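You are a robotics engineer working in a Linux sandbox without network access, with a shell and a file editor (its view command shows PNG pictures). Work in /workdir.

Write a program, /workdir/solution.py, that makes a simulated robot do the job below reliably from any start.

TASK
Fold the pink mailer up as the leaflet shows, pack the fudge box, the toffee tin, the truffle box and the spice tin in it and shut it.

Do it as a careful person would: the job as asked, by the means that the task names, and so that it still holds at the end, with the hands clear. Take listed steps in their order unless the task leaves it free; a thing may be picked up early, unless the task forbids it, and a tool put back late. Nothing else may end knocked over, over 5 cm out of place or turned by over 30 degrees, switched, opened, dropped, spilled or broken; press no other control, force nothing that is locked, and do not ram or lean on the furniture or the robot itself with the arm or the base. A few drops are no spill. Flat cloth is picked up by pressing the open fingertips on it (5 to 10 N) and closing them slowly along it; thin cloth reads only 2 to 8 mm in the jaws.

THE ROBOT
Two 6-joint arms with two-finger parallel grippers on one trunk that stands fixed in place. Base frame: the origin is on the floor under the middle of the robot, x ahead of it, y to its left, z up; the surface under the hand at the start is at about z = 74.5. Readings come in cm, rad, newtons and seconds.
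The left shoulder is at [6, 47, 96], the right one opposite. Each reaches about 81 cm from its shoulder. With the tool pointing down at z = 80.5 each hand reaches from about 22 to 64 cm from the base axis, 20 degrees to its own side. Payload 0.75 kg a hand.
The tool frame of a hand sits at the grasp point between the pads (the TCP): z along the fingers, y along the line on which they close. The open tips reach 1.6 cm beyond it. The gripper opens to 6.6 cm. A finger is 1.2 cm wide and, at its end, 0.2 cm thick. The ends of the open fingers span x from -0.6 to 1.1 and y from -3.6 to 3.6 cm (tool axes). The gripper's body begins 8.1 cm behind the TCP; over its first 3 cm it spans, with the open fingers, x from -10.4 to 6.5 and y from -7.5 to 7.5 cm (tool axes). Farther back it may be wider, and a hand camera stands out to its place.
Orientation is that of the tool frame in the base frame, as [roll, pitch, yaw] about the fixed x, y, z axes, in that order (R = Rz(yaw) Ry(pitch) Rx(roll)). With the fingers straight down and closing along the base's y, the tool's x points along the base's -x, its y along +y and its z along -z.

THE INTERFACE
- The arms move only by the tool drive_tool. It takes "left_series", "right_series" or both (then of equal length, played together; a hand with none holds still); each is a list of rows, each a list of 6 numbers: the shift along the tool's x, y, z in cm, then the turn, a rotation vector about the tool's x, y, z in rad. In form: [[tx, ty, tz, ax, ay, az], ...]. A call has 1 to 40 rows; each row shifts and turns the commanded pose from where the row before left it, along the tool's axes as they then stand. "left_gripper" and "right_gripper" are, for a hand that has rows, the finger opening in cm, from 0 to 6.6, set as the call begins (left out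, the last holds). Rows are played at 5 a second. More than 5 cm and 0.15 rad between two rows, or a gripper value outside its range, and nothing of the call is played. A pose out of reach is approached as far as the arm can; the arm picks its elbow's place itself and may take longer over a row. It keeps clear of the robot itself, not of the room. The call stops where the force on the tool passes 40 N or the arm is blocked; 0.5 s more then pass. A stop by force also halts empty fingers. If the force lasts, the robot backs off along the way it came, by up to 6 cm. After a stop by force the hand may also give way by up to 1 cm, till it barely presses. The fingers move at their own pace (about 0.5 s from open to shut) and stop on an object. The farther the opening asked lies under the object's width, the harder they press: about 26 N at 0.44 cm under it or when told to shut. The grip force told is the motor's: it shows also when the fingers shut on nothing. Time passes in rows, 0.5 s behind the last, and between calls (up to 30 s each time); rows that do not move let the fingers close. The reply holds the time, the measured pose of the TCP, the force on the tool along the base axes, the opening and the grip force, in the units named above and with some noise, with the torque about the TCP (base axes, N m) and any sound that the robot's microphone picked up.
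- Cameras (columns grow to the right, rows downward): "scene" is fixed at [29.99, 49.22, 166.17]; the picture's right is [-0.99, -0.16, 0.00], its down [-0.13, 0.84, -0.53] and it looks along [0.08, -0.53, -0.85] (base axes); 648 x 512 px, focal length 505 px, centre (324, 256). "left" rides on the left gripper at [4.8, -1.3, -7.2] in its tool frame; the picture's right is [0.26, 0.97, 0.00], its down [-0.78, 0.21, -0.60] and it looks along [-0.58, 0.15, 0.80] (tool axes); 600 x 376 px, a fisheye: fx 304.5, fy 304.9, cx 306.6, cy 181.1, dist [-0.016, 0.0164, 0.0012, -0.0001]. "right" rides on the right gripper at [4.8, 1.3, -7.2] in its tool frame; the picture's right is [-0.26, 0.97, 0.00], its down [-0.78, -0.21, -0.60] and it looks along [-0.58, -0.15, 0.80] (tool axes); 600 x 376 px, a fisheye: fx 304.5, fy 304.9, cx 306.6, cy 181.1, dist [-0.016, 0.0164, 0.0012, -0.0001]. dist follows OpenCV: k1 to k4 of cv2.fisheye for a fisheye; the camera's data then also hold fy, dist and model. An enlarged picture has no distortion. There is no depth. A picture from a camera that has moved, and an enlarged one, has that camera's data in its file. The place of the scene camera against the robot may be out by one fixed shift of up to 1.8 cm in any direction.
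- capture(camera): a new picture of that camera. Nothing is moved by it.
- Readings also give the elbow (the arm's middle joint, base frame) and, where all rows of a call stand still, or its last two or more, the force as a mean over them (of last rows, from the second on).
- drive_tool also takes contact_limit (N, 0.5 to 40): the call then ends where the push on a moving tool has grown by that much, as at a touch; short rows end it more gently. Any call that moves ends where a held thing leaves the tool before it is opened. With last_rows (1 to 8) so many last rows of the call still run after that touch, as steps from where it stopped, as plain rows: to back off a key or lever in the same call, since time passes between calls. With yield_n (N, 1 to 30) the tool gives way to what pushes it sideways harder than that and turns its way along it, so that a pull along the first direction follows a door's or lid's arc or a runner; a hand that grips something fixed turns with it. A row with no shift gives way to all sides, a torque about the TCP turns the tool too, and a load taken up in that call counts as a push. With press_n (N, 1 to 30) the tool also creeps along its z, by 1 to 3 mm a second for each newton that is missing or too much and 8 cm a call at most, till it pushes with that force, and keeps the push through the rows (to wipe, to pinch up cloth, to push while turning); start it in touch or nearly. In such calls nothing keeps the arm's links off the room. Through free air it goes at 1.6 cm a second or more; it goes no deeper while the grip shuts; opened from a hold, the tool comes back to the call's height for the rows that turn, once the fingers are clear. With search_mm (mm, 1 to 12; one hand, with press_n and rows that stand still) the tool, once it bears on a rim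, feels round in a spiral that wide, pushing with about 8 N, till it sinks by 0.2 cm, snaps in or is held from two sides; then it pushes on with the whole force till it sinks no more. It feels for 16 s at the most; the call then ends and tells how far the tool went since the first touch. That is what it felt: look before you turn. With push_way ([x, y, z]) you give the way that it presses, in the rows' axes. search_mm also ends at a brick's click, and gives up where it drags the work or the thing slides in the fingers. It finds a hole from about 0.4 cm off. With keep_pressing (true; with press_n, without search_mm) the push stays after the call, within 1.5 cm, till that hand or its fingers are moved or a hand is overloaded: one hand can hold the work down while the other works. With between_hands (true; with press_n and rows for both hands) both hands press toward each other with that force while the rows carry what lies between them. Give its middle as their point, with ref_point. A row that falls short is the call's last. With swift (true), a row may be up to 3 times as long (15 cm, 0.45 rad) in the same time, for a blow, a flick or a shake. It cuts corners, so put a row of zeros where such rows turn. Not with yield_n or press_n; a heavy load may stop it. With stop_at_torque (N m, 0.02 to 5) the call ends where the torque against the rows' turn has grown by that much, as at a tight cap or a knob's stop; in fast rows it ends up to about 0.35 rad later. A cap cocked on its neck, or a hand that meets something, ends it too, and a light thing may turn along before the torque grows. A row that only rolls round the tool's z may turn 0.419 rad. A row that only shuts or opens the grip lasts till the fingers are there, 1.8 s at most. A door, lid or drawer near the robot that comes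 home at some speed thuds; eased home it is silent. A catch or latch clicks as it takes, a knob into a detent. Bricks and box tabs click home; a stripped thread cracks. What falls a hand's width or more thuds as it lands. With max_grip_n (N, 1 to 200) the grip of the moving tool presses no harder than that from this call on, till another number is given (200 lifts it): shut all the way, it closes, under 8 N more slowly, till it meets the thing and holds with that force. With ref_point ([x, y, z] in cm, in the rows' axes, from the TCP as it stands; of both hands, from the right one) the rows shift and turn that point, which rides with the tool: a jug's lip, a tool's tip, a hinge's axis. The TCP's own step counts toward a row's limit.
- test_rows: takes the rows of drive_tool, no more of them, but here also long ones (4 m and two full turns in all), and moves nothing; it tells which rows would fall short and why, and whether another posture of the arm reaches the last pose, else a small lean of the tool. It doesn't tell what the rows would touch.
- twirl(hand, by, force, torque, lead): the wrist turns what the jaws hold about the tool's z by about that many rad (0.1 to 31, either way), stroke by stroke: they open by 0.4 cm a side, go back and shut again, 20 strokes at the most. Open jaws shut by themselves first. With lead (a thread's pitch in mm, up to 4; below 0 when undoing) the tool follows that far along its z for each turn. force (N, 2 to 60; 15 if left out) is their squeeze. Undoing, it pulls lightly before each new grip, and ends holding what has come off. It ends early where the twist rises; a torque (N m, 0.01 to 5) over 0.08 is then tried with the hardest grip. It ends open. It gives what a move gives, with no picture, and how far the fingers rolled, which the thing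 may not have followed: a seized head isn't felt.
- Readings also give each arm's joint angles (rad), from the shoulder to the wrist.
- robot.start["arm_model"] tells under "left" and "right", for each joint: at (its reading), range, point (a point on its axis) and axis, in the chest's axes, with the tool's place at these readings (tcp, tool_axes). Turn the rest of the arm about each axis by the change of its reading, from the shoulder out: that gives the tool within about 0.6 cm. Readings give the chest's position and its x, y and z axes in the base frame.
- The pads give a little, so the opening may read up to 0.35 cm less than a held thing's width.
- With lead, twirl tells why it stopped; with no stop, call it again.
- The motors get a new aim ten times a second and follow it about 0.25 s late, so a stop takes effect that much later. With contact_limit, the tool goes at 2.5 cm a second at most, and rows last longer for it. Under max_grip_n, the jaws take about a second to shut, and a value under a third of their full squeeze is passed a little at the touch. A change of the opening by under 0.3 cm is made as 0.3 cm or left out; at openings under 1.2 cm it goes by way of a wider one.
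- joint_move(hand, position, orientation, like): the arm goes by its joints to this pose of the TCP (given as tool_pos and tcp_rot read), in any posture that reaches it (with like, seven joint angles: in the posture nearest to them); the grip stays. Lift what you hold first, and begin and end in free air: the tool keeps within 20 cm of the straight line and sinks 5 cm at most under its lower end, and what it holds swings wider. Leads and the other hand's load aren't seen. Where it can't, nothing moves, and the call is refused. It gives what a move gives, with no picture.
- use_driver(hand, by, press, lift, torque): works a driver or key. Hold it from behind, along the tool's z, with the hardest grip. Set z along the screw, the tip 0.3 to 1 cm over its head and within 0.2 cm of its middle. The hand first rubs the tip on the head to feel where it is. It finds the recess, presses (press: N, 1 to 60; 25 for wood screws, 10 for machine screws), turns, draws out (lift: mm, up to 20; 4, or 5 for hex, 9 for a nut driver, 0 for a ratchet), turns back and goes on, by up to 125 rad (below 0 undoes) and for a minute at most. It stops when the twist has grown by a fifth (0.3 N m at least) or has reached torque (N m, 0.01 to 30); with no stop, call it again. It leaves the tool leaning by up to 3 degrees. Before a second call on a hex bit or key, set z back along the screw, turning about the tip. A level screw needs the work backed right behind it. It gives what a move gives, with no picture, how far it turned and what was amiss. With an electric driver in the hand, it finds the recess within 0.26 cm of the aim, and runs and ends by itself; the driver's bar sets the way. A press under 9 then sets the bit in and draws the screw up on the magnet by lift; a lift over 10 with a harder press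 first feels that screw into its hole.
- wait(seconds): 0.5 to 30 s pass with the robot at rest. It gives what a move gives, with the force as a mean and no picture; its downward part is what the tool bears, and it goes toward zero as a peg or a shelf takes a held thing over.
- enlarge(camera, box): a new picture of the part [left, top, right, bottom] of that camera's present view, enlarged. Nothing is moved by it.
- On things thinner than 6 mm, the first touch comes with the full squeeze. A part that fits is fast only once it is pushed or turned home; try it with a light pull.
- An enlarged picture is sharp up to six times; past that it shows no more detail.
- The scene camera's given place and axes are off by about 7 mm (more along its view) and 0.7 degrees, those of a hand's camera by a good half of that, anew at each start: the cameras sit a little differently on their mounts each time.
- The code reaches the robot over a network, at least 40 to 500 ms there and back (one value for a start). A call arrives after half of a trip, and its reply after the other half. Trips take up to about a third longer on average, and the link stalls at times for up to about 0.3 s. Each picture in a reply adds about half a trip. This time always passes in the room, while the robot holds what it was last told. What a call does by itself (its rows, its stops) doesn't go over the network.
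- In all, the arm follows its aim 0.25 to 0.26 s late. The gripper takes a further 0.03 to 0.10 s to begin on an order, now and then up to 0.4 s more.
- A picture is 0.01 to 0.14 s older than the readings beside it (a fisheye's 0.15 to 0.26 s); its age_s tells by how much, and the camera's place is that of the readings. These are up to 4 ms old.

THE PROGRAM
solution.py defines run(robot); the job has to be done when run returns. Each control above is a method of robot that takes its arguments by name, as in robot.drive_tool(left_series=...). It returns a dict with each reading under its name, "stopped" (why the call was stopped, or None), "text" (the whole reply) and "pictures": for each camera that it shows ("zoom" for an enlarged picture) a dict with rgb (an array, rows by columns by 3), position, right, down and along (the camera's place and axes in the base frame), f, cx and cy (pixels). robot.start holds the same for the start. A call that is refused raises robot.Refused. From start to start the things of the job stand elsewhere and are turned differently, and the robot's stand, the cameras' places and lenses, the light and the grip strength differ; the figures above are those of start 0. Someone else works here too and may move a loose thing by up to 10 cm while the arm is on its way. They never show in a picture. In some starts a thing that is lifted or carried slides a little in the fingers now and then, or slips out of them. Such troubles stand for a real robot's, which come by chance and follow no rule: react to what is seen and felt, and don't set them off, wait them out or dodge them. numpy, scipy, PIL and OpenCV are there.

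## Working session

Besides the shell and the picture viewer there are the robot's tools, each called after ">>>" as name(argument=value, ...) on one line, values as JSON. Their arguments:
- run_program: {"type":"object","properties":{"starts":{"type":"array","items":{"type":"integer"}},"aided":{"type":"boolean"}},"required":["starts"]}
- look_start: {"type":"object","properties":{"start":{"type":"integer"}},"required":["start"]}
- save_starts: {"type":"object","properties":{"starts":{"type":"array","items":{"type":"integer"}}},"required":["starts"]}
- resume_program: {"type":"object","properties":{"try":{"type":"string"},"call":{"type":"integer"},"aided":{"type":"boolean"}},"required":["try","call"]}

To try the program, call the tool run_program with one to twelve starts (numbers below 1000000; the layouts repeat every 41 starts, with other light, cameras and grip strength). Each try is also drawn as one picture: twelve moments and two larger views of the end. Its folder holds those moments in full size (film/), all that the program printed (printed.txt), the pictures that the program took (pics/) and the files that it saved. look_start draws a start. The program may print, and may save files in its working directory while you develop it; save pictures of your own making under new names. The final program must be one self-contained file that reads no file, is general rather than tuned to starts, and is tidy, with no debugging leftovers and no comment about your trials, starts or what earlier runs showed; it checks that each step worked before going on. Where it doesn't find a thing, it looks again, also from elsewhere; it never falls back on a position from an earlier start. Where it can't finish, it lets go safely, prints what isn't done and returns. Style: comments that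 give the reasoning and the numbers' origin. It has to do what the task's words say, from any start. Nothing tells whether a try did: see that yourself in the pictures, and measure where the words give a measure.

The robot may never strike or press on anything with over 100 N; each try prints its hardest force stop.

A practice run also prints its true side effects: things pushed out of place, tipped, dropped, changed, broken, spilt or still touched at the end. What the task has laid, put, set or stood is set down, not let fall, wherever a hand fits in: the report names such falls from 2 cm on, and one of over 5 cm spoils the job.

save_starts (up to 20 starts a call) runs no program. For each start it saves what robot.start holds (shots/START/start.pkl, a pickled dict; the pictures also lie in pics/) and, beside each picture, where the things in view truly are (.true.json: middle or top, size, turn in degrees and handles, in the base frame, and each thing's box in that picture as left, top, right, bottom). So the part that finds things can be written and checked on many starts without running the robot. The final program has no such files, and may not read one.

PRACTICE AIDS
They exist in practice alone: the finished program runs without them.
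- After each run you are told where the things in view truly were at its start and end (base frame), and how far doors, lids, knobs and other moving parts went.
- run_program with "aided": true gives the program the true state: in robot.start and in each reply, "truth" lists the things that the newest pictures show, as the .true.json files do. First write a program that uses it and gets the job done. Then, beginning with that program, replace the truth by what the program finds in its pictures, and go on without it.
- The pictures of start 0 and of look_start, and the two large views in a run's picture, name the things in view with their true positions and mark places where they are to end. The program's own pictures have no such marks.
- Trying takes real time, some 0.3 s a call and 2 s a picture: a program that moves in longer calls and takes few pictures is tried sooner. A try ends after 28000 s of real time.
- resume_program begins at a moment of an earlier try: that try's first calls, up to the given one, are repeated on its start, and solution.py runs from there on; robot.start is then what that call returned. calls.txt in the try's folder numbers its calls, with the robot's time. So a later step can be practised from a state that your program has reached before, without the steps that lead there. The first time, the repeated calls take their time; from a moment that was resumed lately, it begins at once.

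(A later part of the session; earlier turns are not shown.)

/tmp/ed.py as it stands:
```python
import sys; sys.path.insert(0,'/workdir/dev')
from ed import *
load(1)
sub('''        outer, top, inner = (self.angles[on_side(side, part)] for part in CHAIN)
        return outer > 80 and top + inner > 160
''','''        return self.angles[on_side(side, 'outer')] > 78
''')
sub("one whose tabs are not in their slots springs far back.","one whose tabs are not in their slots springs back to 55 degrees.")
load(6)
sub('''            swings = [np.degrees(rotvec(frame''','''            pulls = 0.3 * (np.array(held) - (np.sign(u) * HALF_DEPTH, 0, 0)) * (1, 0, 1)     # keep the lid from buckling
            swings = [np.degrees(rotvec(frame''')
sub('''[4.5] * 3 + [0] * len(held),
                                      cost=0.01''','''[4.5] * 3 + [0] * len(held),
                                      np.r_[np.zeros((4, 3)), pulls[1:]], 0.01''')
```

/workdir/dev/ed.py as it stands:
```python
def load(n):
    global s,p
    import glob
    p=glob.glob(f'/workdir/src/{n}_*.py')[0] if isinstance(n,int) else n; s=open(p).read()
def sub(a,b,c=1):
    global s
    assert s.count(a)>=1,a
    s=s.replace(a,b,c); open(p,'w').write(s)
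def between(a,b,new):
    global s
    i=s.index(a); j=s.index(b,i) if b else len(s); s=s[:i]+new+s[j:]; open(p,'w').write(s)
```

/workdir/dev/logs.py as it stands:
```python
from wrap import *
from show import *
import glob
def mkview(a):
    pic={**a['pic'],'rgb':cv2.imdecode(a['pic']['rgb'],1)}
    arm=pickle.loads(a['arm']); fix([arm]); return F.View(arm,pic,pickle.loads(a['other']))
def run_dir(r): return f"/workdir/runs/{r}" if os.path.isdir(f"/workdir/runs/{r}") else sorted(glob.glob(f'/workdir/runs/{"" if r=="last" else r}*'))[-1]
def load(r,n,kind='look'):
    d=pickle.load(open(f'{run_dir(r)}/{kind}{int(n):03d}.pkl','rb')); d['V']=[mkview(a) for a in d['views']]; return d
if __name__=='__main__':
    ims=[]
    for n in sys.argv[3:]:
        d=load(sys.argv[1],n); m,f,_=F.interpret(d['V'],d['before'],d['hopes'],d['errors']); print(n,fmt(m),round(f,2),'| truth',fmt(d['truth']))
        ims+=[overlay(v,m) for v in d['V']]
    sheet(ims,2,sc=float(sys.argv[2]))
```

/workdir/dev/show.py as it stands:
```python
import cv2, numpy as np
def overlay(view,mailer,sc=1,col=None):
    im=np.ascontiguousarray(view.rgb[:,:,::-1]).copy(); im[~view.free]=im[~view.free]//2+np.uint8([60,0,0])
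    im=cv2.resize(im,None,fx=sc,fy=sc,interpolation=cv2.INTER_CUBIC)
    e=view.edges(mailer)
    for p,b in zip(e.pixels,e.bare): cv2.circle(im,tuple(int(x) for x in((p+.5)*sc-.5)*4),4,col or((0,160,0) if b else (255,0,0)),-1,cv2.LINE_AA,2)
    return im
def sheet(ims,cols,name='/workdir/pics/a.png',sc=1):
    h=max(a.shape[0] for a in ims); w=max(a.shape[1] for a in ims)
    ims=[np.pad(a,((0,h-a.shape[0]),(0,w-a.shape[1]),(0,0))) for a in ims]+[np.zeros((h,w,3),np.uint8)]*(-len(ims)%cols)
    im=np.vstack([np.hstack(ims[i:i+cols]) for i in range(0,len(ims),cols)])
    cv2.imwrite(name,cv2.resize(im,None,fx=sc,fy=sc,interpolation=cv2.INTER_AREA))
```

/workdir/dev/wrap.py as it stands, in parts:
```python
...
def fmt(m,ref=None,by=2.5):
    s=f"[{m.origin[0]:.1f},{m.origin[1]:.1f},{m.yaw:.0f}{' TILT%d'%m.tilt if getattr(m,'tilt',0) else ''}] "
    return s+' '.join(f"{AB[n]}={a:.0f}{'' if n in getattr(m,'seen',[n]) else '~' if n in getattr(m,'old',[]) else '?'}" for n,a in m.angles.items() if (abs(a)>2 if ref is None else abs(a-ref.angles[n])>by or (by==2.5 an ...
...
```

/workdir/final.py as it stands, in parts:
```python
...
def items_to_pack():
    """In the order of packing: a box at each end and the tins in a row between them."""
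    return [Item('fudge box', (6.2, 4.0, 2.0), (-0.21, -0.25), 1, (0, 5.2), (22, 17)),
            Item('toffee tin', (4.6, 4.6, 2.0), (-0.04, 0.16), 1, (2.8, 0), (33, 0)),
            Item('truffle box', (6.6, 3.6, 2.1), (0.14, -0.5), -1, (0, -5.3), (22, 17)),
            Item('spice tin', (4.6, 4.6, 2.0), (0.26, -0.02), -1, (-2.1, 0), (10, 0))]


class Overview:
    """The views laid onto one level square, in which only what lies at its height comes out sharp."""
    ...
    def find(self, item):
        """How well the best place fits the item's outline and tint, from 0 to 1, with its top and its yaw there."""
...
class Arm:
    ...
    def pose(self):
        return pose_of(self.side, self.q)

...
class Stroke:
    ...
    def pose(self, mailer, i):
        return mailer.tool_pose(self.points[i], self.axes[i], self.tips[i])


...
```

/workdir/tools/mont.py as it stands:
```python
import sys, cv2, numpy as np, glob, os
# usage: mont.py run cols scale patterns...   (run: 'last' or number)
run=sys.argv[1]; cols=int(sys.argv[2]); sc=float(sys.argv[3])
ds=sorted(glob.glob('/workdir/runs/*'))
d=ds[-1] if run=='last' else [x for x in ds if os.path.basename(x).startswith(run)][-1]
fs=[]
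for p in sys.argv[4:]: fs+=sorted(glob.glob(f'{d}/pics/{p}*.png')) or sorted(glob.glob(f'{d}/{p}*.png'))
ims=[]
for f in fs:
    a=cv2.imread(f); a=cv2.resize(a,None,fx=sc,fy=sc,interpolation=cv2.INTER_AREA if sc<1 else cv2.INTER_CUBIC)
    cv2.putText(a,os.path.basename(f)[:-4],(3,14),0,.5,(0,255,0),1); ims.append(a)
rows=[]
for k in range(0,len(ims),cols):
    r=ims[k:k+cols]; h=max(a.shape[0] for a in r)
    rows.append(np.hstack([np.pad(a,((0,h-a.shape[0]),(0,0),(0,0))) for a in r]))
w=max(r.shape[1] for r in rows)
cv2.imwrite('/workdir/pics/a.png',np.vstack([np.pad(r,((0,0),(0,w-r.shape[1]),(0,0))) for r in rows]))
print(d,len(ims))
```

View /workdir/pics/a.png

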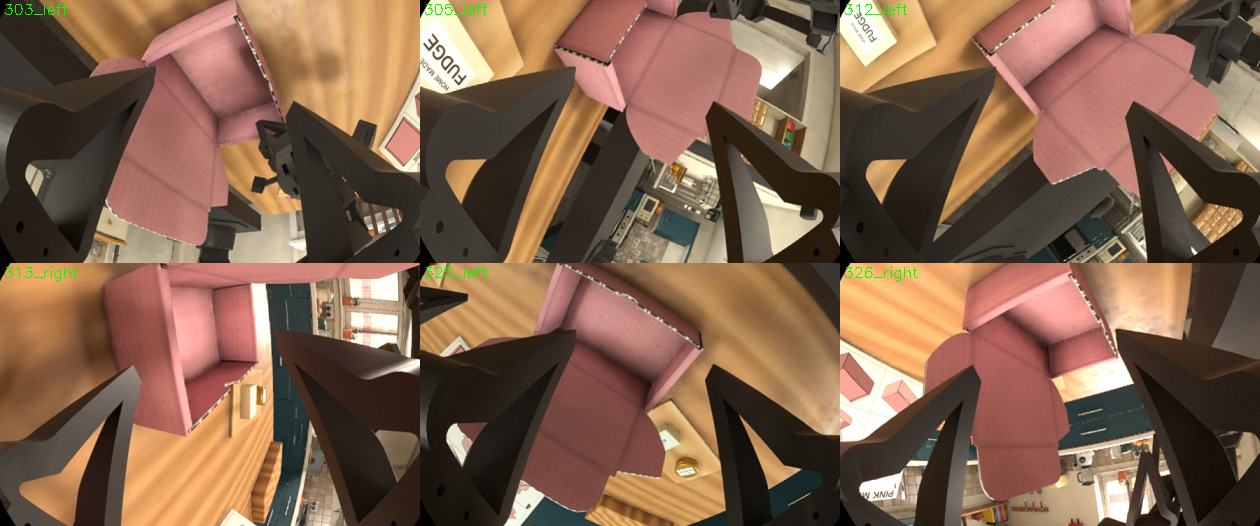

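```bash
cd /workdir; tools/py tools/mont.py 139_start7 3 0.7 '328_*' '331_*' '333_*' '349_*' '350_*' '358_*'; cat > /tmp/w/a.py <<'EOF'
import sys; sys.path.insert(0,'/workdir/dev')
from logs import *
d=pickle.load(open('/workdir/runs/139_start7/hover290.pkl','rb')); arm=pickle.loads(d['views'][-1]['arm']); print(arm.pose(), np.degrees(arm.q))
d=load('139_start7',281); print(fmt(d['truth']))
EOF
ls runs/139_start7/*.pkl | tail -8; tools/py /tmp/w/a.py; ls runs/139_start7
```

```text
/workdir/runs/139_start7 6
runs/139_start7/look269.pkl
runs/139_start7/look272.pkl
runs/139_start7/look281.pkl
runs/139_start7/look303.pkl
runs/139_start7/look306.pkl
runs/139_start7/look309.pkl
runs/139_start7/look312.pkl
runs/139_start7/survey031.pkl
(array([46.1, 16.7, 83.9]), array([[ 0.9, -0.3,  0.4],
       [-0.2, -1. , -0.1],
       [ 0.4,  0. , -0.9]])) [-40.6  27.2  98.4  15.   35.3 144.2]
[37.1,0.6,360] front=90 back=90 LO=90~ LT=90 LI=89~ LB=90~ LF=90~ RO=90 RT=91 RI=88 RB=90 RF=90
cal019.pkl
calls.txt
film
film.png
final_used.txt
hover290.pkl
item285.pkl
look051.pkl
look064.pkl
look071.pkl
look091.pkl
look106.pkl
look114.pkl
look122.pkl
look130.pkl
look138.pkl
look155.pkl
look172.pkl
look181.pkl
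look187.pkl
look204.pkl
look206.pkl
look216.pkl
look219.pkl
look222.pkl
look232.pkl
look241.pkl
look247.pkl
look259.pkl
look261.pkl
look269.pkl
look272.pkl
look281.pkl
look303.pkl
look306.pkl
look309.pkl
look312.pkl
pics
printed.txt
solution.py
survey031.pkl
```

View /workdir/pics/a.png

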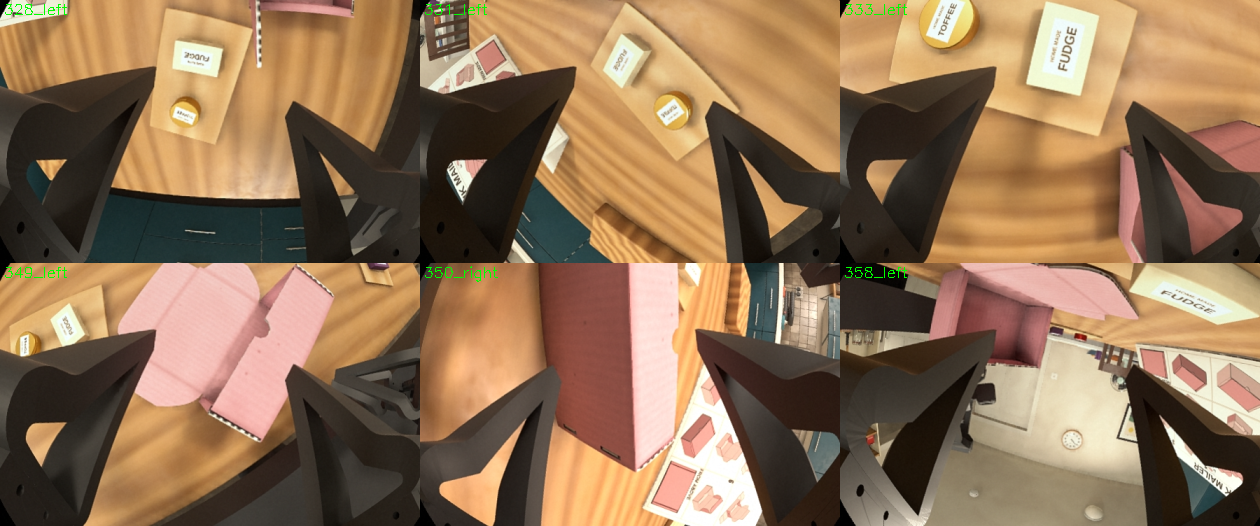

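```bash
cd /workdir; head -5 runs/139_start10/printed.txt; cat dev/itemtrack.py; cat dev/itemtest.py | head -40; ls runs/139_start10/pics | grep png | sed -n 12,24p | tr '\n' ' '; cat > /tmp/w/a.py <<'EOF'
import sys; sys.path.insert(0,'/workdir/dev')
from logs import *
import glob
f=glob.glob('/workdir/runs/139_start10/survey*.pkl')[0]; d=pickle.load(open(f,'rb')); V=[mkview(a) for a in d['views']]
T={t['name']:t for t in d['truth']}
for it in F.items_to_pack():
    for n in (2,4,6):
        if n>len(V): break
        for g in (F.BOARD_TOP,F.TABLE):
            m,top,yaw=F.Overview(V[:n],np.r_[42,36*it.side,g+it.size[2]],24).find(it); m2=F.Overview(V[:n],np.r_[T[it.name]['centre'][:2],g+it.size[2]],1.5).find(it)[0]
            print(it.name,n,round(m,2),top,round(yaw),'true',T[it.name]['centre'],round(m2,2))
sheet([v.rgb[...,::-1] for v in V],2,sc=0.8)
EOF
tools/py /tmp/w/a.py
```

```text
calibrated 18 30.1 [26.7 -6.2  1.2] [26.9,-6.7,1] 
   [-0.7  0.6  0.   2.6  0.1 -0.4] [-0.6 -0.3  0.7] lag [[-3, -15, -6, -10, -2, -3], [3, 18, 9, -4, 8, 12]]
   [-0.1  0.   0.1  2.1  0.3 -0.5] [-0.9  0.   0.7] lag [[-3, -10, -6, 10, -5, -15], [2, 20, 11, 10, 8, -4]]
scan 4 [-7.4  8.7] [-0.6  0. ] [-0.1  0.6] [-0.3  0.7]
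pry 0 l1.5 l0.2 r6.2 r0.3:  44 t80 [27.0,-6.7,1] LB=23 | 0.64 [-0.3  0.6 -0.3] 
import sys,glob,pickle
sys.path.insert(0,'/workdir/dev')
from wrap import *
last=None
for f in sorted(glob.glob(f'/workdir/runs/{sys.argv[1]}/look*.pkl')):
    d=pickle.load(open(f,'rb')); s=[(t['name'][:5],*np.round(t['centre'][:2])) for t in d['raw'] if t['name'].split()[-1] in('box','tin')]
    s=' '.join(f'{a}({b:.0f},{c:.0f})' for a,b,c in sorted(s))
    if s!=last: print(f[-7:-4],d['truth'].vector()[:3],s)
    last=s
from logs import *
for f in sorted(glob.glob('/workdir/runs/1[2-9]*/survey*.pkl')+glob.glob('/workdir/runs/1[2-9]*/item*.pkl')):
    if len(sys.argv)>1 and not any(a in f for a in sys.argv[1:]): continue
    d=pickle.load(open(f,'rb')); V=[mkview(a) for a in d['views']]; T={t['name']:t for t in d['truth']}; out=f[14:-4]; t0=time.time()
    for it in F.items_to_pack():
        if d.get('name',it.name)!=it.name or it.name not in T: continue
        t=T[it.name]; c=np.array(t['centre']); W=[v for v in V if v.arm.side==it.side]
        o=F.Overview(W,np.array([42,35*it.side,77.3]),24) if 'survey' in f else F.Overview(W,np.r_[c[:2]+(2,-3),77.3],12)
        sc,top,yaw=o.find(it); o.edges[:,np.hypot(*(np.indices(o.edges.shape[1:])*.2+(o.first-c[:2])[:,None,None]))<4.2]=0
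        out+=f' | {it.name[:3]} {sc:.2f}/{o.find(it)[0]:.2f} {top[:2]-c[:2]}'+('' if it.is_round else f" {(yaw-t['yaw']+90)%180-90:.0f}")
    print(out,f'{time.time()-t0:.1f}s',[v.wood.round(2).tolist() for v in V[:0]])
018_right.png 021_left.png 022_right.png 024_left.png 025_right.png 028_left.png 029_right.png 054_left.png 055_right.png 071_left.png 072_right.png 080_left.png 081_right.png fudge box 2 0.36 [35.2 35.4 77.3] 127 true [42.8, 26.6, 76.3] 0.31
fudge box 2 0.35 [35.4 35.6 76.5] 127 true [42.8, 26.6, 76.3] 0.31
fudge box 4 0.42 [35.4 35.3 77.3] 127 true [42.8, 26.6, 76.3] 0.35
fudge box 4 0.41 [35.6 35.4 76.5] 127 true [42.8, 26.6, 76.3] 0.34
toffee tin 2 0.41 [36.3 33.5 77.3] 0 true [36.9, 33.4, 76.3] 0.4
toffee tin 2 0.4 [36.6 33.5 76.5] 0 true [36.9, 33.4, 76.3] 0.39
toffee tin 4 0.59 [36.3 33.4 77.3] 0 true [36.9, 33.4, 76.3] 0.58
toffee tin 4 0.57 [36.6 33.4 76.5] 0 true [36.9, 33.4, 76.3] 0.57
truffle box 2 0.23 [ 26.8 -47.3  77.4] 102 true [25.2, -38.0, 76.3] 0.16
truffle box 2 0.22 [ 26.8 -47.9  76.6] 90 true [25.2, -38.0, 76.3] 0.17
truffle box 4 0.76 [ 25.1 -37.4  77.4] 14 true [25.2, -38.0, 76.3] 0.76
truffle box 4 0.76 [ 24.9 -37.6  76.6] 14 true [25.2, -38.0, 76.3] 0.76
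spice tin 2 0.54 [ 26.7 -46.1  77.3] 0 true [27.0, -46.8, 76.3] 0.53
spice tin 2 0.48 [ 26.5 -46.7  76.5] 0 true [27.0, -46.8, 76.3] 0.49
spice tin 4 0.66 [ 26.7 -46.1  77.3] 0 true [27.0, -46.8, 76.3] 0.65
spice tin 4 0.65 [ 26.7 -46.8  76.5] 0 true [27.0, -46.8, 76.3] 0.65
```

View /workdir/pics/a.png

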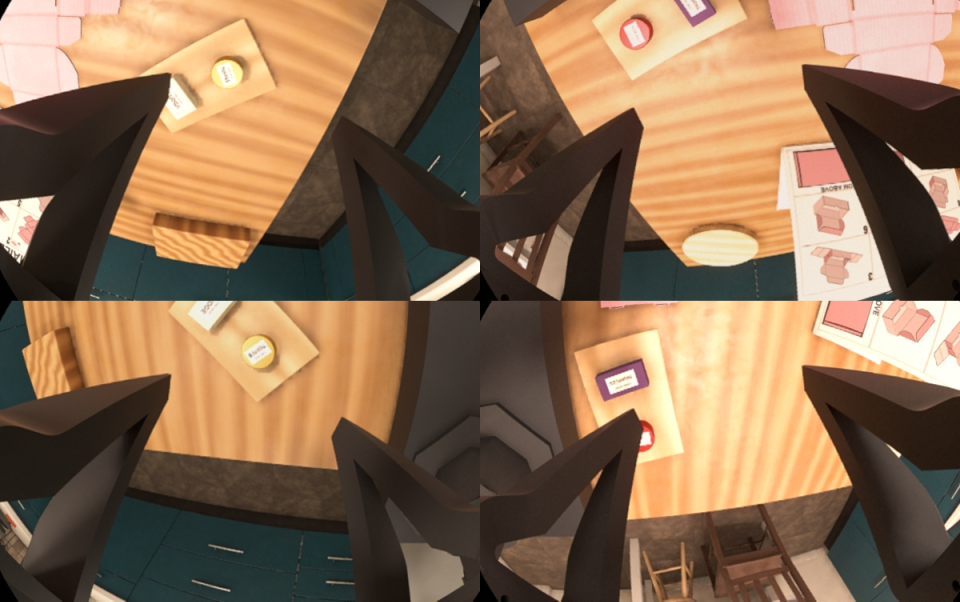

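```bash
cd /workdir; tools/py dev/itemtest.py 139_ 13[4-8]_ 134_ 135_ 2>&1 | cut -c1-220; cat > /tmp/w/a.py <<'EOF'
import sys; sys.path.insert(0,'/workdir/dev')
from logs import *
import glob
ims=[]
for f in sorted(glob.glob('/workdir/runs/139_start10/item*.pkl')):
    d=pickle.load(open(f,'rb')); V=[mkview(a) for a in d['views']]; it=F.items_to_pack()[0]
    print(F.Overview(V,np.array([35.4,35.3,77.3]),13).find(it)); ims+=[v.rgb[...,::-1] for v in V]
sheet(ims[:4],2,sc=0.8)
EOF
tools/py /tmp/w/a.py
```

```text
134_start0/survey026 | fud 0.86/0.35 [-0.   0.4] 1 | tof 0.47/0.16 [-0.2  0.3] | tru 0.69/0.21 [0.4 0.7] 3 | spi 0.82/0.19 [0.5 0.7] 2.9s []
134_start15/survey030 | fud 0.81/0.33 [-0.2 -0.3] -1 | tof 0.64/0.15 [-0.2 -0.3] | tru 0.89/0.25 [-0.4 -0.2] 0 | spi 0.85/0.22 [-0.4 -0.1] 3.1s []
134_start7/survey031 | fud 0.76/0.36 [-0.5 -0.4] 1 | tof 0.69/0.14 [-0.6 -0.2] | tru 0.92/0.31 [-0.5 -0. ] 1 | spi 0.90/0.23 [-0.6  0. ] 2.9s []
139_start1/survey023 | fud 0.67/0.34 [-0.9 -0.2] 0 | tof 0.83/0.17 [-0.8 -0.4] | tru 0.88/0.22 [-0.5  0.5] -1 | spi 0.49/0.25 [-0.8  0.5] 2.5s []
139_start10/item253 | fud 0.45/0.45 [-7.4  8.5] 84 0.3s []
139_start10/item266 | fud 0.45/0.45 [-7.3  8.5] 79 0.3s []
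139_start10/item281 | fud 0.42/0.42 [-6.8  4.7] -2 0.3s []
139_start10/survey024 | fud 0.42/0.42 [-7.4  8.7] 82 | tof 0.59/0.10 [-0.6  0. ] | tru 0.76/0.20 [-0.1  0.6] 0 | spi 0.66/0.22 [-0.3  0.7] 2.6s []
139_start12/item254 | fud 0.58/0.41 [0.  0.4] 2 0.3s []
139_start12/item271 | fud 0.68/0.42 [-0.   0.4] -1 0.3s []
139_start12/item289 | tof 0.78/0.11 [0.1 0.4] 0.0s []
139_start12/item307 | tru 0.81/0.20 [0.1 0.4] 1 0.3s []
139_start12/item325 | spi 0.68/0.10 [0.1 0.3] 0.0s []
139_start12/survey025 | fud 0.81/0.32 [0.2 0.3] -2 | tof 0.82/0.16 [0.1 0.3] | tru 0.88/0.25 [0.1 0.4] 0 | spi 0.72/0.24 [0.4 0.4] 2.7s []
139_start3/item276 | fud 0.87/0.28 [-0.3  0. ] 0 0.3s []
139_start3/item295 | tof 0.50/0.09 [-0.4 -0.1] 0.0s []
139_start3/item314 | tru 0.87/0.21 [-0.   0.4] -1 0.3s []
139_start3/item332 | spi 0.62/0.09 [-0.3  0.4] 0.0s []
139_start3/survey027 | fud 0.77/0.29 [-0.5 -0.2] 0 | tof 0.63/0.14 [-0.5 -0.2] | tru 0.81/0.20 [-0.1  0.2] -2 | spi 0.83/0.25 [-0.1  0.3] 2.7s []
139_start7/item285 | fud 0.84/0.22 [-0.4 -0.4] -1 0.3s []
139_start7/survey031 | fud 0.76/0.36 [-0.5 -0.5] 0 | tof 0.67/0.14 [-0.6 -0.3] | tru 0.92/0.31 [-0.5 -0. ] 0 | spi 0.90/0.23 [-0.6 -0.1] 2.8s []
(np.float64(0.43535840225249745), array([35.4, 35.1, 77.3]), np.float64(126.0))
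(np.float64(0.45668669621156643), array([35.5, 35.2, 77.3]), np.float64(124.0))
(np.float64(0.423898200577746), array([36. , 31.3, 77.3]), np.float64(44.0))
```

View /workdir/pics/a.png

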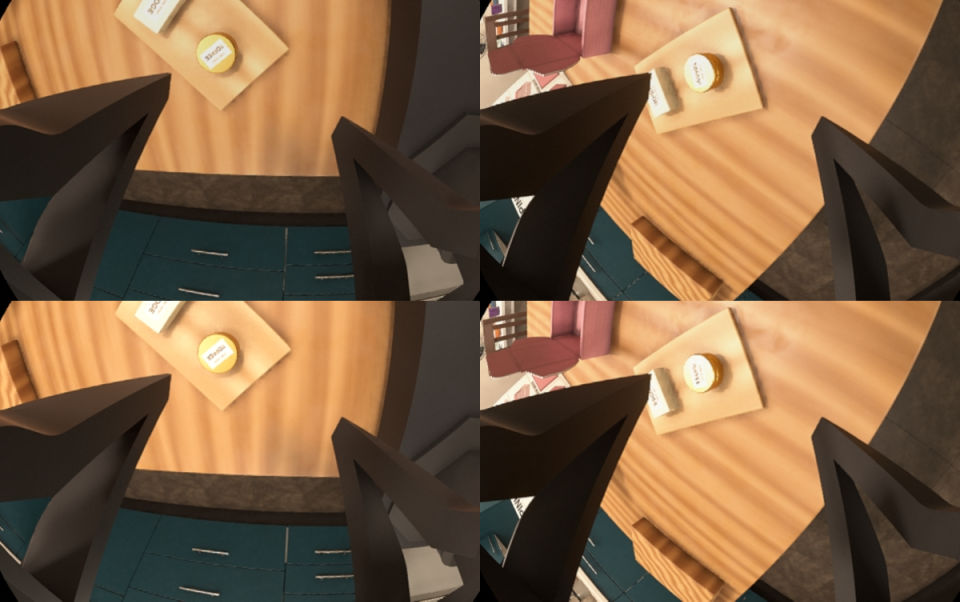

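```bash
cd /workdir; tools/py dev/logs.py 139_start12 0.9 377; cat src/2_vision.py | sed -n 95,272p
```

```text
377 [35.4,-0.9,4] front=94 back=90 lid=93 flap=83 LO=88 LT=93 LI=92 LB=90 LF=90 LW=88 RO=92 RT=89 RI=90 RB=91 RF=90 RW=98 0.49 | truth [35.4,-1.2,5] front=90 back=91 lid=75 flap=101 LO=90 LT=88 LI=91 LB=90 LF=90 LW=88 RO=90 RT=91 RI=88 RB=90 RF=90 RW=88
    def rates(self, mailer, edges):
        """Pixels by which each edge moves across itself for a unit of the mailer's vector and of the arm's errors."""
        moved = self.project(edges.points[:, None] + 0.01 * np.eye(3)) - edges.pixels[:, None]
        rates = 100 * np.einsum('nij,nj->ni', moved, edges.normals)
        rates = np.c_[rates, np.cross(edges.points, rates)]
        moves = np.c_[np.ones((len(rates), 3)), MOVES_WITH[edges.panel, 1:]]
        return rates @ mailer.twists().T * moves, -rates @ self.twists.T

    def information(self, mailer):
        """The inverse covariance of the mailer's vector that a picture from here would give."""
        edges = self.edges(mailer)
        by_mailer, by_camera = self.rates(mailer, edges)
        rates = np.c_[by_mailer, by_camera[:, 6:]]
        full = rates.T @ (rates * (edges.weights * np.where(edges.bare, 0.1, 0.03))[:, None])
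        shared, own = full[:MAILER_SIZE, MAILER_SIZE:], full[MAILER_SIZE:, MAILER_SIZE:] + np.diag((1.5 * VIEW_ERRORS) ** -2)
        return full[:MAILER_SIZE, :MAILER_SIZE] - shared @ np.linalg.solve(own, shared.T)


class View(Camera):
    """A picture of a hand camera, prepared for finding the card in it."""

    def __init__(self, arm, picture, other):
        super().__init__(arm, arm.measured, [other])
        self.rgb = picture['rgb']
        smooth = cv2.GaussianBlur(self.rgb.astype(np.float32), (0, 0), 0.8)
        self.logs = np.log(smooth + 25)         # ratios of colours hardly change with the light
        self.pinkness, self.brightness = self.logs @ np.float32((1, -2, 1)), self.logs.mean(2)
        self.free &= smooth.max(2) > 12
        red, green, blue = smooth.transpose(2, 0, 1)
        hue = (0.36 * (red - green) - (green - blue)) / (np.ptp(smooth, axis=2) + 10)    # card > 0 > wood
        wooden = self.free & (hue < -0.1) & (smooth[..., 0] > 90)
        self.wood = np.median(np.r_[-np.diff(self.logs[wooden][::7]), [(0.24, 0.33)]], axis=0)
        votes = np.where(smooth.min(2) > 215, 0.3, np.clip(5 * hue, -1, 1))     # overexposed, card goes white and wood yellow
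        self.votes = cv2.resize(votes * self.free, None, fx=0.25, fy=0.25, interpolation=cv2.INTER_AREA)

    def overlap(self, frames):
        """Pink pixels less wooden ones in the silhouette of the panels."""
        turns, shifts = frames
        points = np.einsum('nij,nj->ni', turns[OUTLINE_PANEL, :, :2], OUTLINE_POINT) + shifts[OUTLINE_PANEL]
        silhouette = np.zeros(self.votes.shape, np.uint8)
        for outline in np.split((self.project(points) * 4 - 6).astype(np.int32), OUTLINE_STARTS):
            cv2.fillPoly(silhouette, [outline], 1, shift=4)
        return float((self.votes * silhouette).sum())

    def evidence(self, edges, reach):
        """How much the picture looks like each edge, from 0 to 1, at whole pixels up to reach off it."""
        steps = np.arange(-reach - 1.5, reach + 1.6)
        pixels = edges.pixels[:, None] + steps[:, None] * edges.normals[:, None]
        pinkness, brightness, free = (self.sample(image, pixels, order) for image, order in
                                      ((self.pinkness, 1), (self.brightness, 1), (self.free, 0)))
        drop = (pinkness[:, :-3] - pinkness[:, 3:]) / 0.12
        step = np.abs(brightness[:, :-3] - brightness[:, 3:]) / 0.15
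        strength = np.where(edges.bare[:, None], drop, np.maximum(drop, step)).clip(0)
        return strength / np.sqrt(1 + strength ** 2) * free[:, :-3] * free[:, 3:] * (pinkness[:, :-3] > -0.04)

    def support(self, mailer):
        """Grows with each edge of this mailer that is there, and falls with each that is missing."""
        edges = self.edges(mailer)
        return (edges.weights * ((self.evidence(edges, 2) * (0.85, 0.96, 1, 0.96, 0.85)).max(1) - 0.4)).sum()

    def measure(self, mailer, reach):
        """Offsets of the edges found from those expected, weights, and their rates per mailer and camera error."""
        edges = self.edges(mailer)
        evidence = self.evidence(edges, reach + 1)
        steps, rows = np.arange(-reach - 1, reach + 2), np.arange(len(evidence))
        best = 1 + (evidence * np.exp(-0.25 * (steps / reach) ** 2))[:, 1:-1].argmax(1)
        before, peak, after = (evidence[rows, best + shift] for shift in (-1, 0, 1))
        offsets = steps[best] + np.clip(0.5 * (before - after) / np.minimum(before - 2 * peak + after, -1e-6), -1, 1)
        return offsets, edges.weights * np.clip(2 * peak - 0.5, 0, 1), *self.rates(mailer, edges), edges.weights.sum()


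def search(score, start, steps, rounds=3):
    """Climbs the score along each coordinate, with the steps halved from round to round."""
    best, value = np.array(start, float), score(np.array(start, float))
    for scale in 0.5 ** np.arange(rounds):
        for _ in range(12):
            trials = [best + sign * scale * step for step in np.diag(steps)[np.array(steps) > 0] for sign in (1, -1)]
            values = [score(trial) for trial in trials]
            if max(values) <= value:
                break
            best, value = trials[int(np.argmax(values))], max(values)
    return best


def locate(views, mailer, shift, turn):
    """The mailer put where its silhouette covers the pink best, within this shift and turn."""
    turns, shifts = panel_frames(mailer.angles)

    def score(pose):
        axes = rot(Z, pose[2])
        return sum(view.overlap((axes @ turns, shifts @ axes.T + (pose[0], pose[1], TABLE))) for view in views)

    shifted, turned = (step * np.arange(-(span // step), span // step + 1) for span, step in ((shift, 3), (turn, 12)))
    grid = mailer.vector()[:3] + np.array(list(itertools.product(shifted, shifted, turned)))
    starts = grid[np.argsort([-score(pose) for pose in grid])[:3]]
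    return Mailer(*max((search(score, start, (1.5, 1.5, 6), 4) for start in starts), key=score), mailer.angles)


def errors_of(side):
    return slice(MAILER_SIZE + 12 * (side < 0), MAILER_SIZE + 12 * (side < 0) + 12)


def fit(views, guess, mean, covariance, reaches=(10, 7, 5, 3, 3)):
    """Draws the model's edges onto those in the pictures, looking less far in each round.

    Returns the estimate, its covariance and the share of the edges in sight that were found.
    """
    size, total = len(mean), len(mean) + 6 * len(views)
    prior = np.diag(np.r_[np.zeros(size), np.tile(VIEW_ERRORS ** -2, len(views))])
    prior[:size, :size] = np.linalg.inv(covariance)
    estimate, mean = (np.r_[vector, np.zeros(total - size)] for vector in (guess, mean))

    def place_views():
        for i, view in enumerate(views):
            view.place(estimate[errors_of(view.arm.side)] + np.r_[np.zeros(6), estimate[size + 6 * i:size + 6 * i + 6]])

    for reach in reaches:
        place_views()
        mailer, parts = Mailer.from_vector(estimate[:MAILER_SIZE]), []
        for i, view in enumerate(views):
            offsets, weights, by_mailer, by_camera, in_sight = view.measure(mailer, reach)
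            rates = np.zeros((len(offsets), total))
            rates[:, :MAILER_SIZE], rates[:, errors_of(view.arm.side)] = by_mailer, by_camera
            rates[:, size + 6 * i:size + 6 * i + 6] = by_camera[:, 6:]
            parts.append((offsets, weights, rates, [in_sight]))
        offsets, weights, rates, in_sight = (np.concatenate(part) for part in zip(*parts))
        change, noise = np.zeros(total), max(0.7, reach / 5)
        for tolerance in (3, 3, 1.5, 1, 1):
            # Neighbouring samples share their errors, so about six of them count as one.
            trust = weights / (1 + ((offsets - rates @ change) / (noise * tolerance)) ** 2) / (6 * noise ** 2)
            information = rates.T @ (rates * trust[:, None]) + prior
            change = np.linalg.solve(information, rates.T @ (trust * offsets) + prior @ (mean - estimate))
        estimate = estimate + change
    place_views()
    found = weights[np.abs(offsets - rates @ change) < 1.5].sum() / (in_sight.sum() + 20)
    return estimate[:size], np.linalg.inv(information)[:size, :size], found


def doubts(mailer, hopes):
    """How far each number of the mailer's vector may be off after a move: a crease that was never bent stays flat."""
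    return np.r_[2.0, 2.0, 8.0, [12.0 if name in hopes else 3.0 if mailer.angles[name] > 4 else 0.6 for name in CREASES]]


def refine(views, mailer, errors, spreads, reaches=(10, 7, 5, 3, 3)):
    """The mailer fitted with the arms' errors known, the share of its edges that were found, and the doubts left."""
    mean = np.r_[mailer.vector(), errors]
    estimate, covariance, found = fit(views, mean, mean, np.diag(np.r_[spreads, np.full(len(errors), 1e-6)] ** 2), reaches)
    return Sighting(Mailer.from_vector(estimate[:MAILER_SIZE]), found, np.sqrt(covariance.diagonal()[:MAILER_SIZE]))


def likeness(views, mailer):
    frames = mailer.frames()
    return sum(view.support(mailer) + 0.1 * view.overlap(frames) for view in views)


def shape_up(views, mailer, hopes, errors, spreads):
    """Fits the mailer, trying every angle for each of the creases in hopes."""
    mailer = refine(views, mailer, errors, spreads).mailer
    for name in hopes:
        trials = [mailer.folded({name: angle}) for angle in (mailer.angles[name], *range(-6, 125, 3))]
        mailer = max(trials, key=lambda trial: likeness(views, trial) - 0.05 * abs(trial.angles[name] - mailer.angles[name]))
    return refine(views, mailer, errors, spreads, (5, 3, 3))


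def interpret(views, before, hopes, errors):
    """The mailer that explains the views best, whether or not the creases in hopes went as hoped
    and whether it has stayed, slid a little or been moved far."""
    spreads, shapes = doubts(before, hopes), (before.folded(hopes), before)[:1 + bool(hopes)]
    results = [shape_up(views, shape, hopes, errors, spreads) for shape in shapes]
    for span in ((0, 0), (12, 180)):
        for shape, stayed in zip(shapes, results):
            moved = locate(views, shape, *span)
            if (np.abs(moved.vector() - stayed.mailer.vector())[:3] > (0.5, 0.5, 2)).any():
                results.append(shape_up(views, moved, hopes, errors, spreads))
        best = max(results, key=lambda result: likeness(views, result.mailer))
        if best.found > 0.45:
            break
    return best
```

View /workdir/pics/a.png

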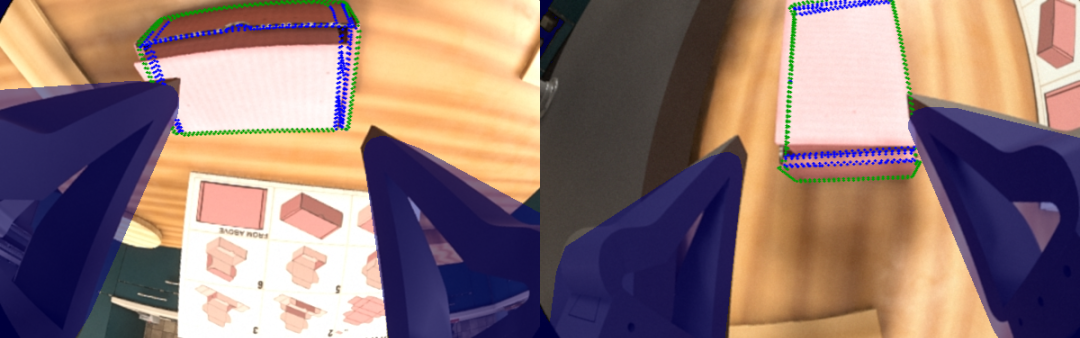

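```bash
cd /workdir; cp -r src /tmp/src_ctx18; cat /tmp/w/ed.py; sed -n 292,364p src/1_geometry.py; sed -n 25,118p src/4_motion.py; ls shots
```

```text
    return np.repeat(np.arange(len(NAMES)), counts), np.concatenate(outlines), np.cumsum(counts)[:-1]


EDGE_PANEL, EDGE_POINT, EDGE_ALONG, EDGE_OUT, EDGE_CREASE = blank_edges()
OUTLINE_PANEL, OUTLINE_POINT, OUTLINE_STARTS = blank_outlines()
Edges = namedtuple('Edges', 'panel points pixels normals bare weights')     # bare: no card lies behind it


def panel_frames(angles):
    """Axes and origins that take each panel from the flat blank to its place in the mailer's frame."""
    turns = matrix_of(CREASE_AXIS * np.radians([angles.get(name, 0.0) for name in NAMES])[:, None])
    shifts = CREASE_POINT - np.einsum('kij,kj->ki', turns, CREASE_POINT)
    for i in range(1, len(NAMES)):
        shifts[i] = shifts[PARENT[i]] + turns[PARENT[i]] @ shifts[i]
        turns[i] = turns[PARENT[i]] @ turns[i]
    return turns, shifts


def card_point(panel, angles, point):
    """Where a point given on the flat blank comes to lie when the creases stand at these angles."""
    turns, shifts = panel_frames(angles)
    return turns[NAMES.index(panel)] @ np.array(point, float) + shifts[NAMES.index(panel)]


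class Mailer:
    """Place, heading and crease angles of the mailer."""

    def __init__(self, x, y, yaw, angles=()):
        self.origin, self.yaw, self.axes = np.array([x, y, TABLE]), yaw, rot(Z, yaw)
        self.angles = {**dict.fromkeys(CREASES, 0.0), **dict(angles)}

    def vector(self):
        return np.r_[self.origin[:2], self.yaw, [self.angles[name] for name in CREASES]]

    @staticmethod
    def from_vector(vector):
        return Mailer(*vector[:3], zip(CREASES, vector[3:]))

    def folded(self, angles):
        return Mailer(*self.origin[:2], self.yaw, {**self.angles, **angles})

    def is_locked(self, side):
        """Whether this side wall is rolled in; one whose tabs are not in their slots springs back to 55 degrees."""
        return self.angles[on_side(side, 'outer')] > 78

    def trued(self):
        """With the locked side walls square, and the ears that are hidden in them too."""
        return self.folded({on_side(side, part): 90.0 for side in (1, -1) if self.is_locked(side)
                            for part in (*CHAIN, 'back ear', 'front ear')})

    def frames(self):
        turns, shifts = panel_frames(self.angles)
        return self.axes @ turns, self.origin + shifts @ self.axes.T

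    def twists(self):
        """The motion for a change of each number of the vector by one."""
        turns, shifts = self.frames()
        axes = np.einsum('kij,kj->ki', turns, CREASE_AXIS)[1:]
        points = (np.einsum('kij,kj->ki', turns, CREASE_POINT) + shifts)[1:]
        return np.r_[twists([X, Y]), np.radians(twists(np.r_[[Z], axes], np.r_[[self.origin], points]))]

    def to_base(self, points):
        return self.origin + np.asarray(points, float) @ self.axes.T

    def tool_pose(self, points, axes, tips):
        """Poses in the base frame that put the tool points tips at points of the mailer's frame."""
        return self.to_base(points - np.einsum('...ij,...j->...i', axes, tips)), self.axes @ axes

    def rim(self):
        """Points along the panels' outlines, on their undersides."""
        turns, shifts = self.frames()
        return np.einsum('nij,nj->ni', turns[EDGE_PANEL, :, :2], EDGE_POINT) + shifts[EDGE_PANEL]

        self.opening, self.force = reply[self.name + '_opening'], np.linalg.norm(reply[self.name + '_wrist_force'])

    @property
    def q(self):
        return self.measured + self.errors[:6]

    @property
    def goal(self):
        return self.wanted + self.errors[:6]

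    def pose(self):
        return pose_of(self.side, self.q)

    def balls(self, q, opening):
        centres, radii = arm_balls(self.side, q, opening)
        if self.load_radius:
            return np.concatenate([centres, pose_of(self.side, q)[0][:, None]], 1), np.r_[radii, self.load_radius]
        return centres, radii

    def line(self, poses, step):
        """Joint angles for straight moves from the present goal through these poses."""
        poses = [pose_of(self.side, self.goal), *poses]
        parts = [between(a, b, pieces(a, b, step, 0.11)) for a, b in zip(poses, poses[1:])]
        return joints_for(self.side, *(np.concatenate(part) for part in zip(*parts)))

    def orders(self, path, count, raw):
        """Wanted and commanded joints for count rows: the command runs ahead by the expected lag."""
        wanted = np.r_[path, np.repeat(path[-1:], count - len(path), 0)] - self.errors[:6]
        steps = np.diff(np.r_[[self.wanted], wanted], axis=0)
        if joint_margin(path).min() < -0.1 or np.abs(steps).max() > 2:
            raise Setback(f'out of the {self.name} arm\'s reach')
        leads = [self.commanded - self.wanted]
        for step in steps:
            leads.append(np.clip(leads[-1] + 12 * step, -self.lag[1], -self.lag[0]))
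        return wanted, wanted if raw else wanted + leads[1:]

    def learn_lag(self, path):
        """After a move through free air: the lag of each joint in the direction in which it last went."""
        run = np.zeros(6)
        for step in np.diff(path, axis=0):
            run = np.where(run * step >= 0, run + step, step)
        surprise = np.clip(self.measured - self.commanded - self.lag, -0.01, 0.01)
        self.lag = np.clip(self.lag + 0.5 * surprise * [run > 0.02, run < -0.02], JOINT_LAG - 0.02, JOINT_LAG + 0.02)
        self.lag[1] = self.lag.max(0)
        self.wanted = self.measured


class Stroke:
    """Way points of a hand in the mailer's frame: the point that the tool point tips goes to, the
    tool's axes, the opening on the way there and the force with which it is to push."""

    def __init__(self, points, axes, tips=tip(), grips=0.0, loads=0.0, cost=0.0):
        self.points, self.cost, count = np.array(points, float), cost, len(points)
        self.axes, self.grips = np.broadcast_to(axes, (count, 3, 3)), np.broadcast_to(grips, count)
        self.tips, self.loads = np.broadcast_to(tips, (count, 3)), np.broadcast_to(loads, (count, 3))

    def __getitem__(self, part):
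        return Stroke(self.points[part], self.axes[part], self.tips[part], self.grips[part], self.loads[part], self.cost)

    def pose(self, mailer, i):
        return mailer.tool_pose(self.points[i], self.axes[i], self.tips[i])


Plan = namedtuple('Plan', 'cost arm stroke holder')
HOLDER_LEANS = [(0, 90)] + list(itertools.product((13, 25, 33, 40), range(10, 200, 30)))


def pressers(side, spots):
    """The ways in which the other hand can hold the card down for the hand of this side; the spots (u, v)
    are given for the left hand, the best first."""
    return [Stroke([(u, side * v, CARD)], lean(-side, tilt, bearing, roll), cost=0.06 * rank + 0.002 * tilt)
            for rank, (u, v) in enumerate(spots) for tilt, bearing in HOLDER_LEANS for roll in (0, -45, 45, -90, 90)]


def crowding(gap):
    """Cost of passing something with this gap."""
    return np.exp(-np.maximum(gap, -20) / 1.2)


def joint_line(side, corners):
    """Rows along straight lines in joint space, each as long as one row of the drive may be."""
    rows = []
    for start, end in zip(corners, corners[1:]):
        share = np.linspace(0, 1, 41)
        position, axes = pose_of(side, start + share[:, None] * (end - start))
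        turns = np.linalg.norm(rotvec(np.swapaxes(axes[:-1], 1, 2) @ axes[1:]), axis=1)
        lengths = np.maximum(np.linalg.norm(np.diff(position, axis=0), axis=1) / 4.2, turns / 0.135)
        spent = np.r_[0, np.cumsum(np.maximum(lengths, np.abs(end - start).max() / 8))]
        rows.append(start + np.interp(np.linspace(0, spent[-1], int(spent[-1]) + 2)[1:], spent, share)[:, None] * (end - start))
    return np.concatenate(rows)


class Hands:
    """Moves both arms about the mailer and the things round it."""
0
1
10
11
12
13
14
15
16
17
18
19
2
3
4
5
6
7
8
9cat: /tmp/w/ed.py: No such file or directory
```

```bash
cd /workdir; ls /tmp/w | head -30; find / -name ed.py -not -path '*/site-packages/*' 2>/dev/null | head; cat tools/py; cat dev/ed.py tools/ed.py 2>/dev/null; ls shots/7 shots/7/pics
```

```text
a.py
e.py
t4.py
/tmp/ed.py
/workdir/dev/ed.py
#!/bin/bash
cd /workdir; PYTHONPATH=/workdir/dev:$PYTHONPATH python3 "$@"
def load(n):
    global s,p
    import glob
    p=glob.glob(f'/workdir/src/{n}_*.py')[0] if isinstance(n,int) else n; s=open(p).read()
def sub(a,b,c=1):
    global s
    assert s.count(a)>=1,a
    s=s.replace(a,b,c); open(p,'w').write(s)
def between(a,b,new):
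    global s
    i=s.index(a); j=s.index(b,i) if b else len(s); s=s[:i]+new+s[j:]; open(p,'w').write(s)
shots/7:
pics
start.pkl

shots/7/pics:
000_left.json
000_left.png
000_left.true.json
000_right.json
000_right.png
000_right.true.json
000_scene.json
000_scene.png
000_scene.true.json
```

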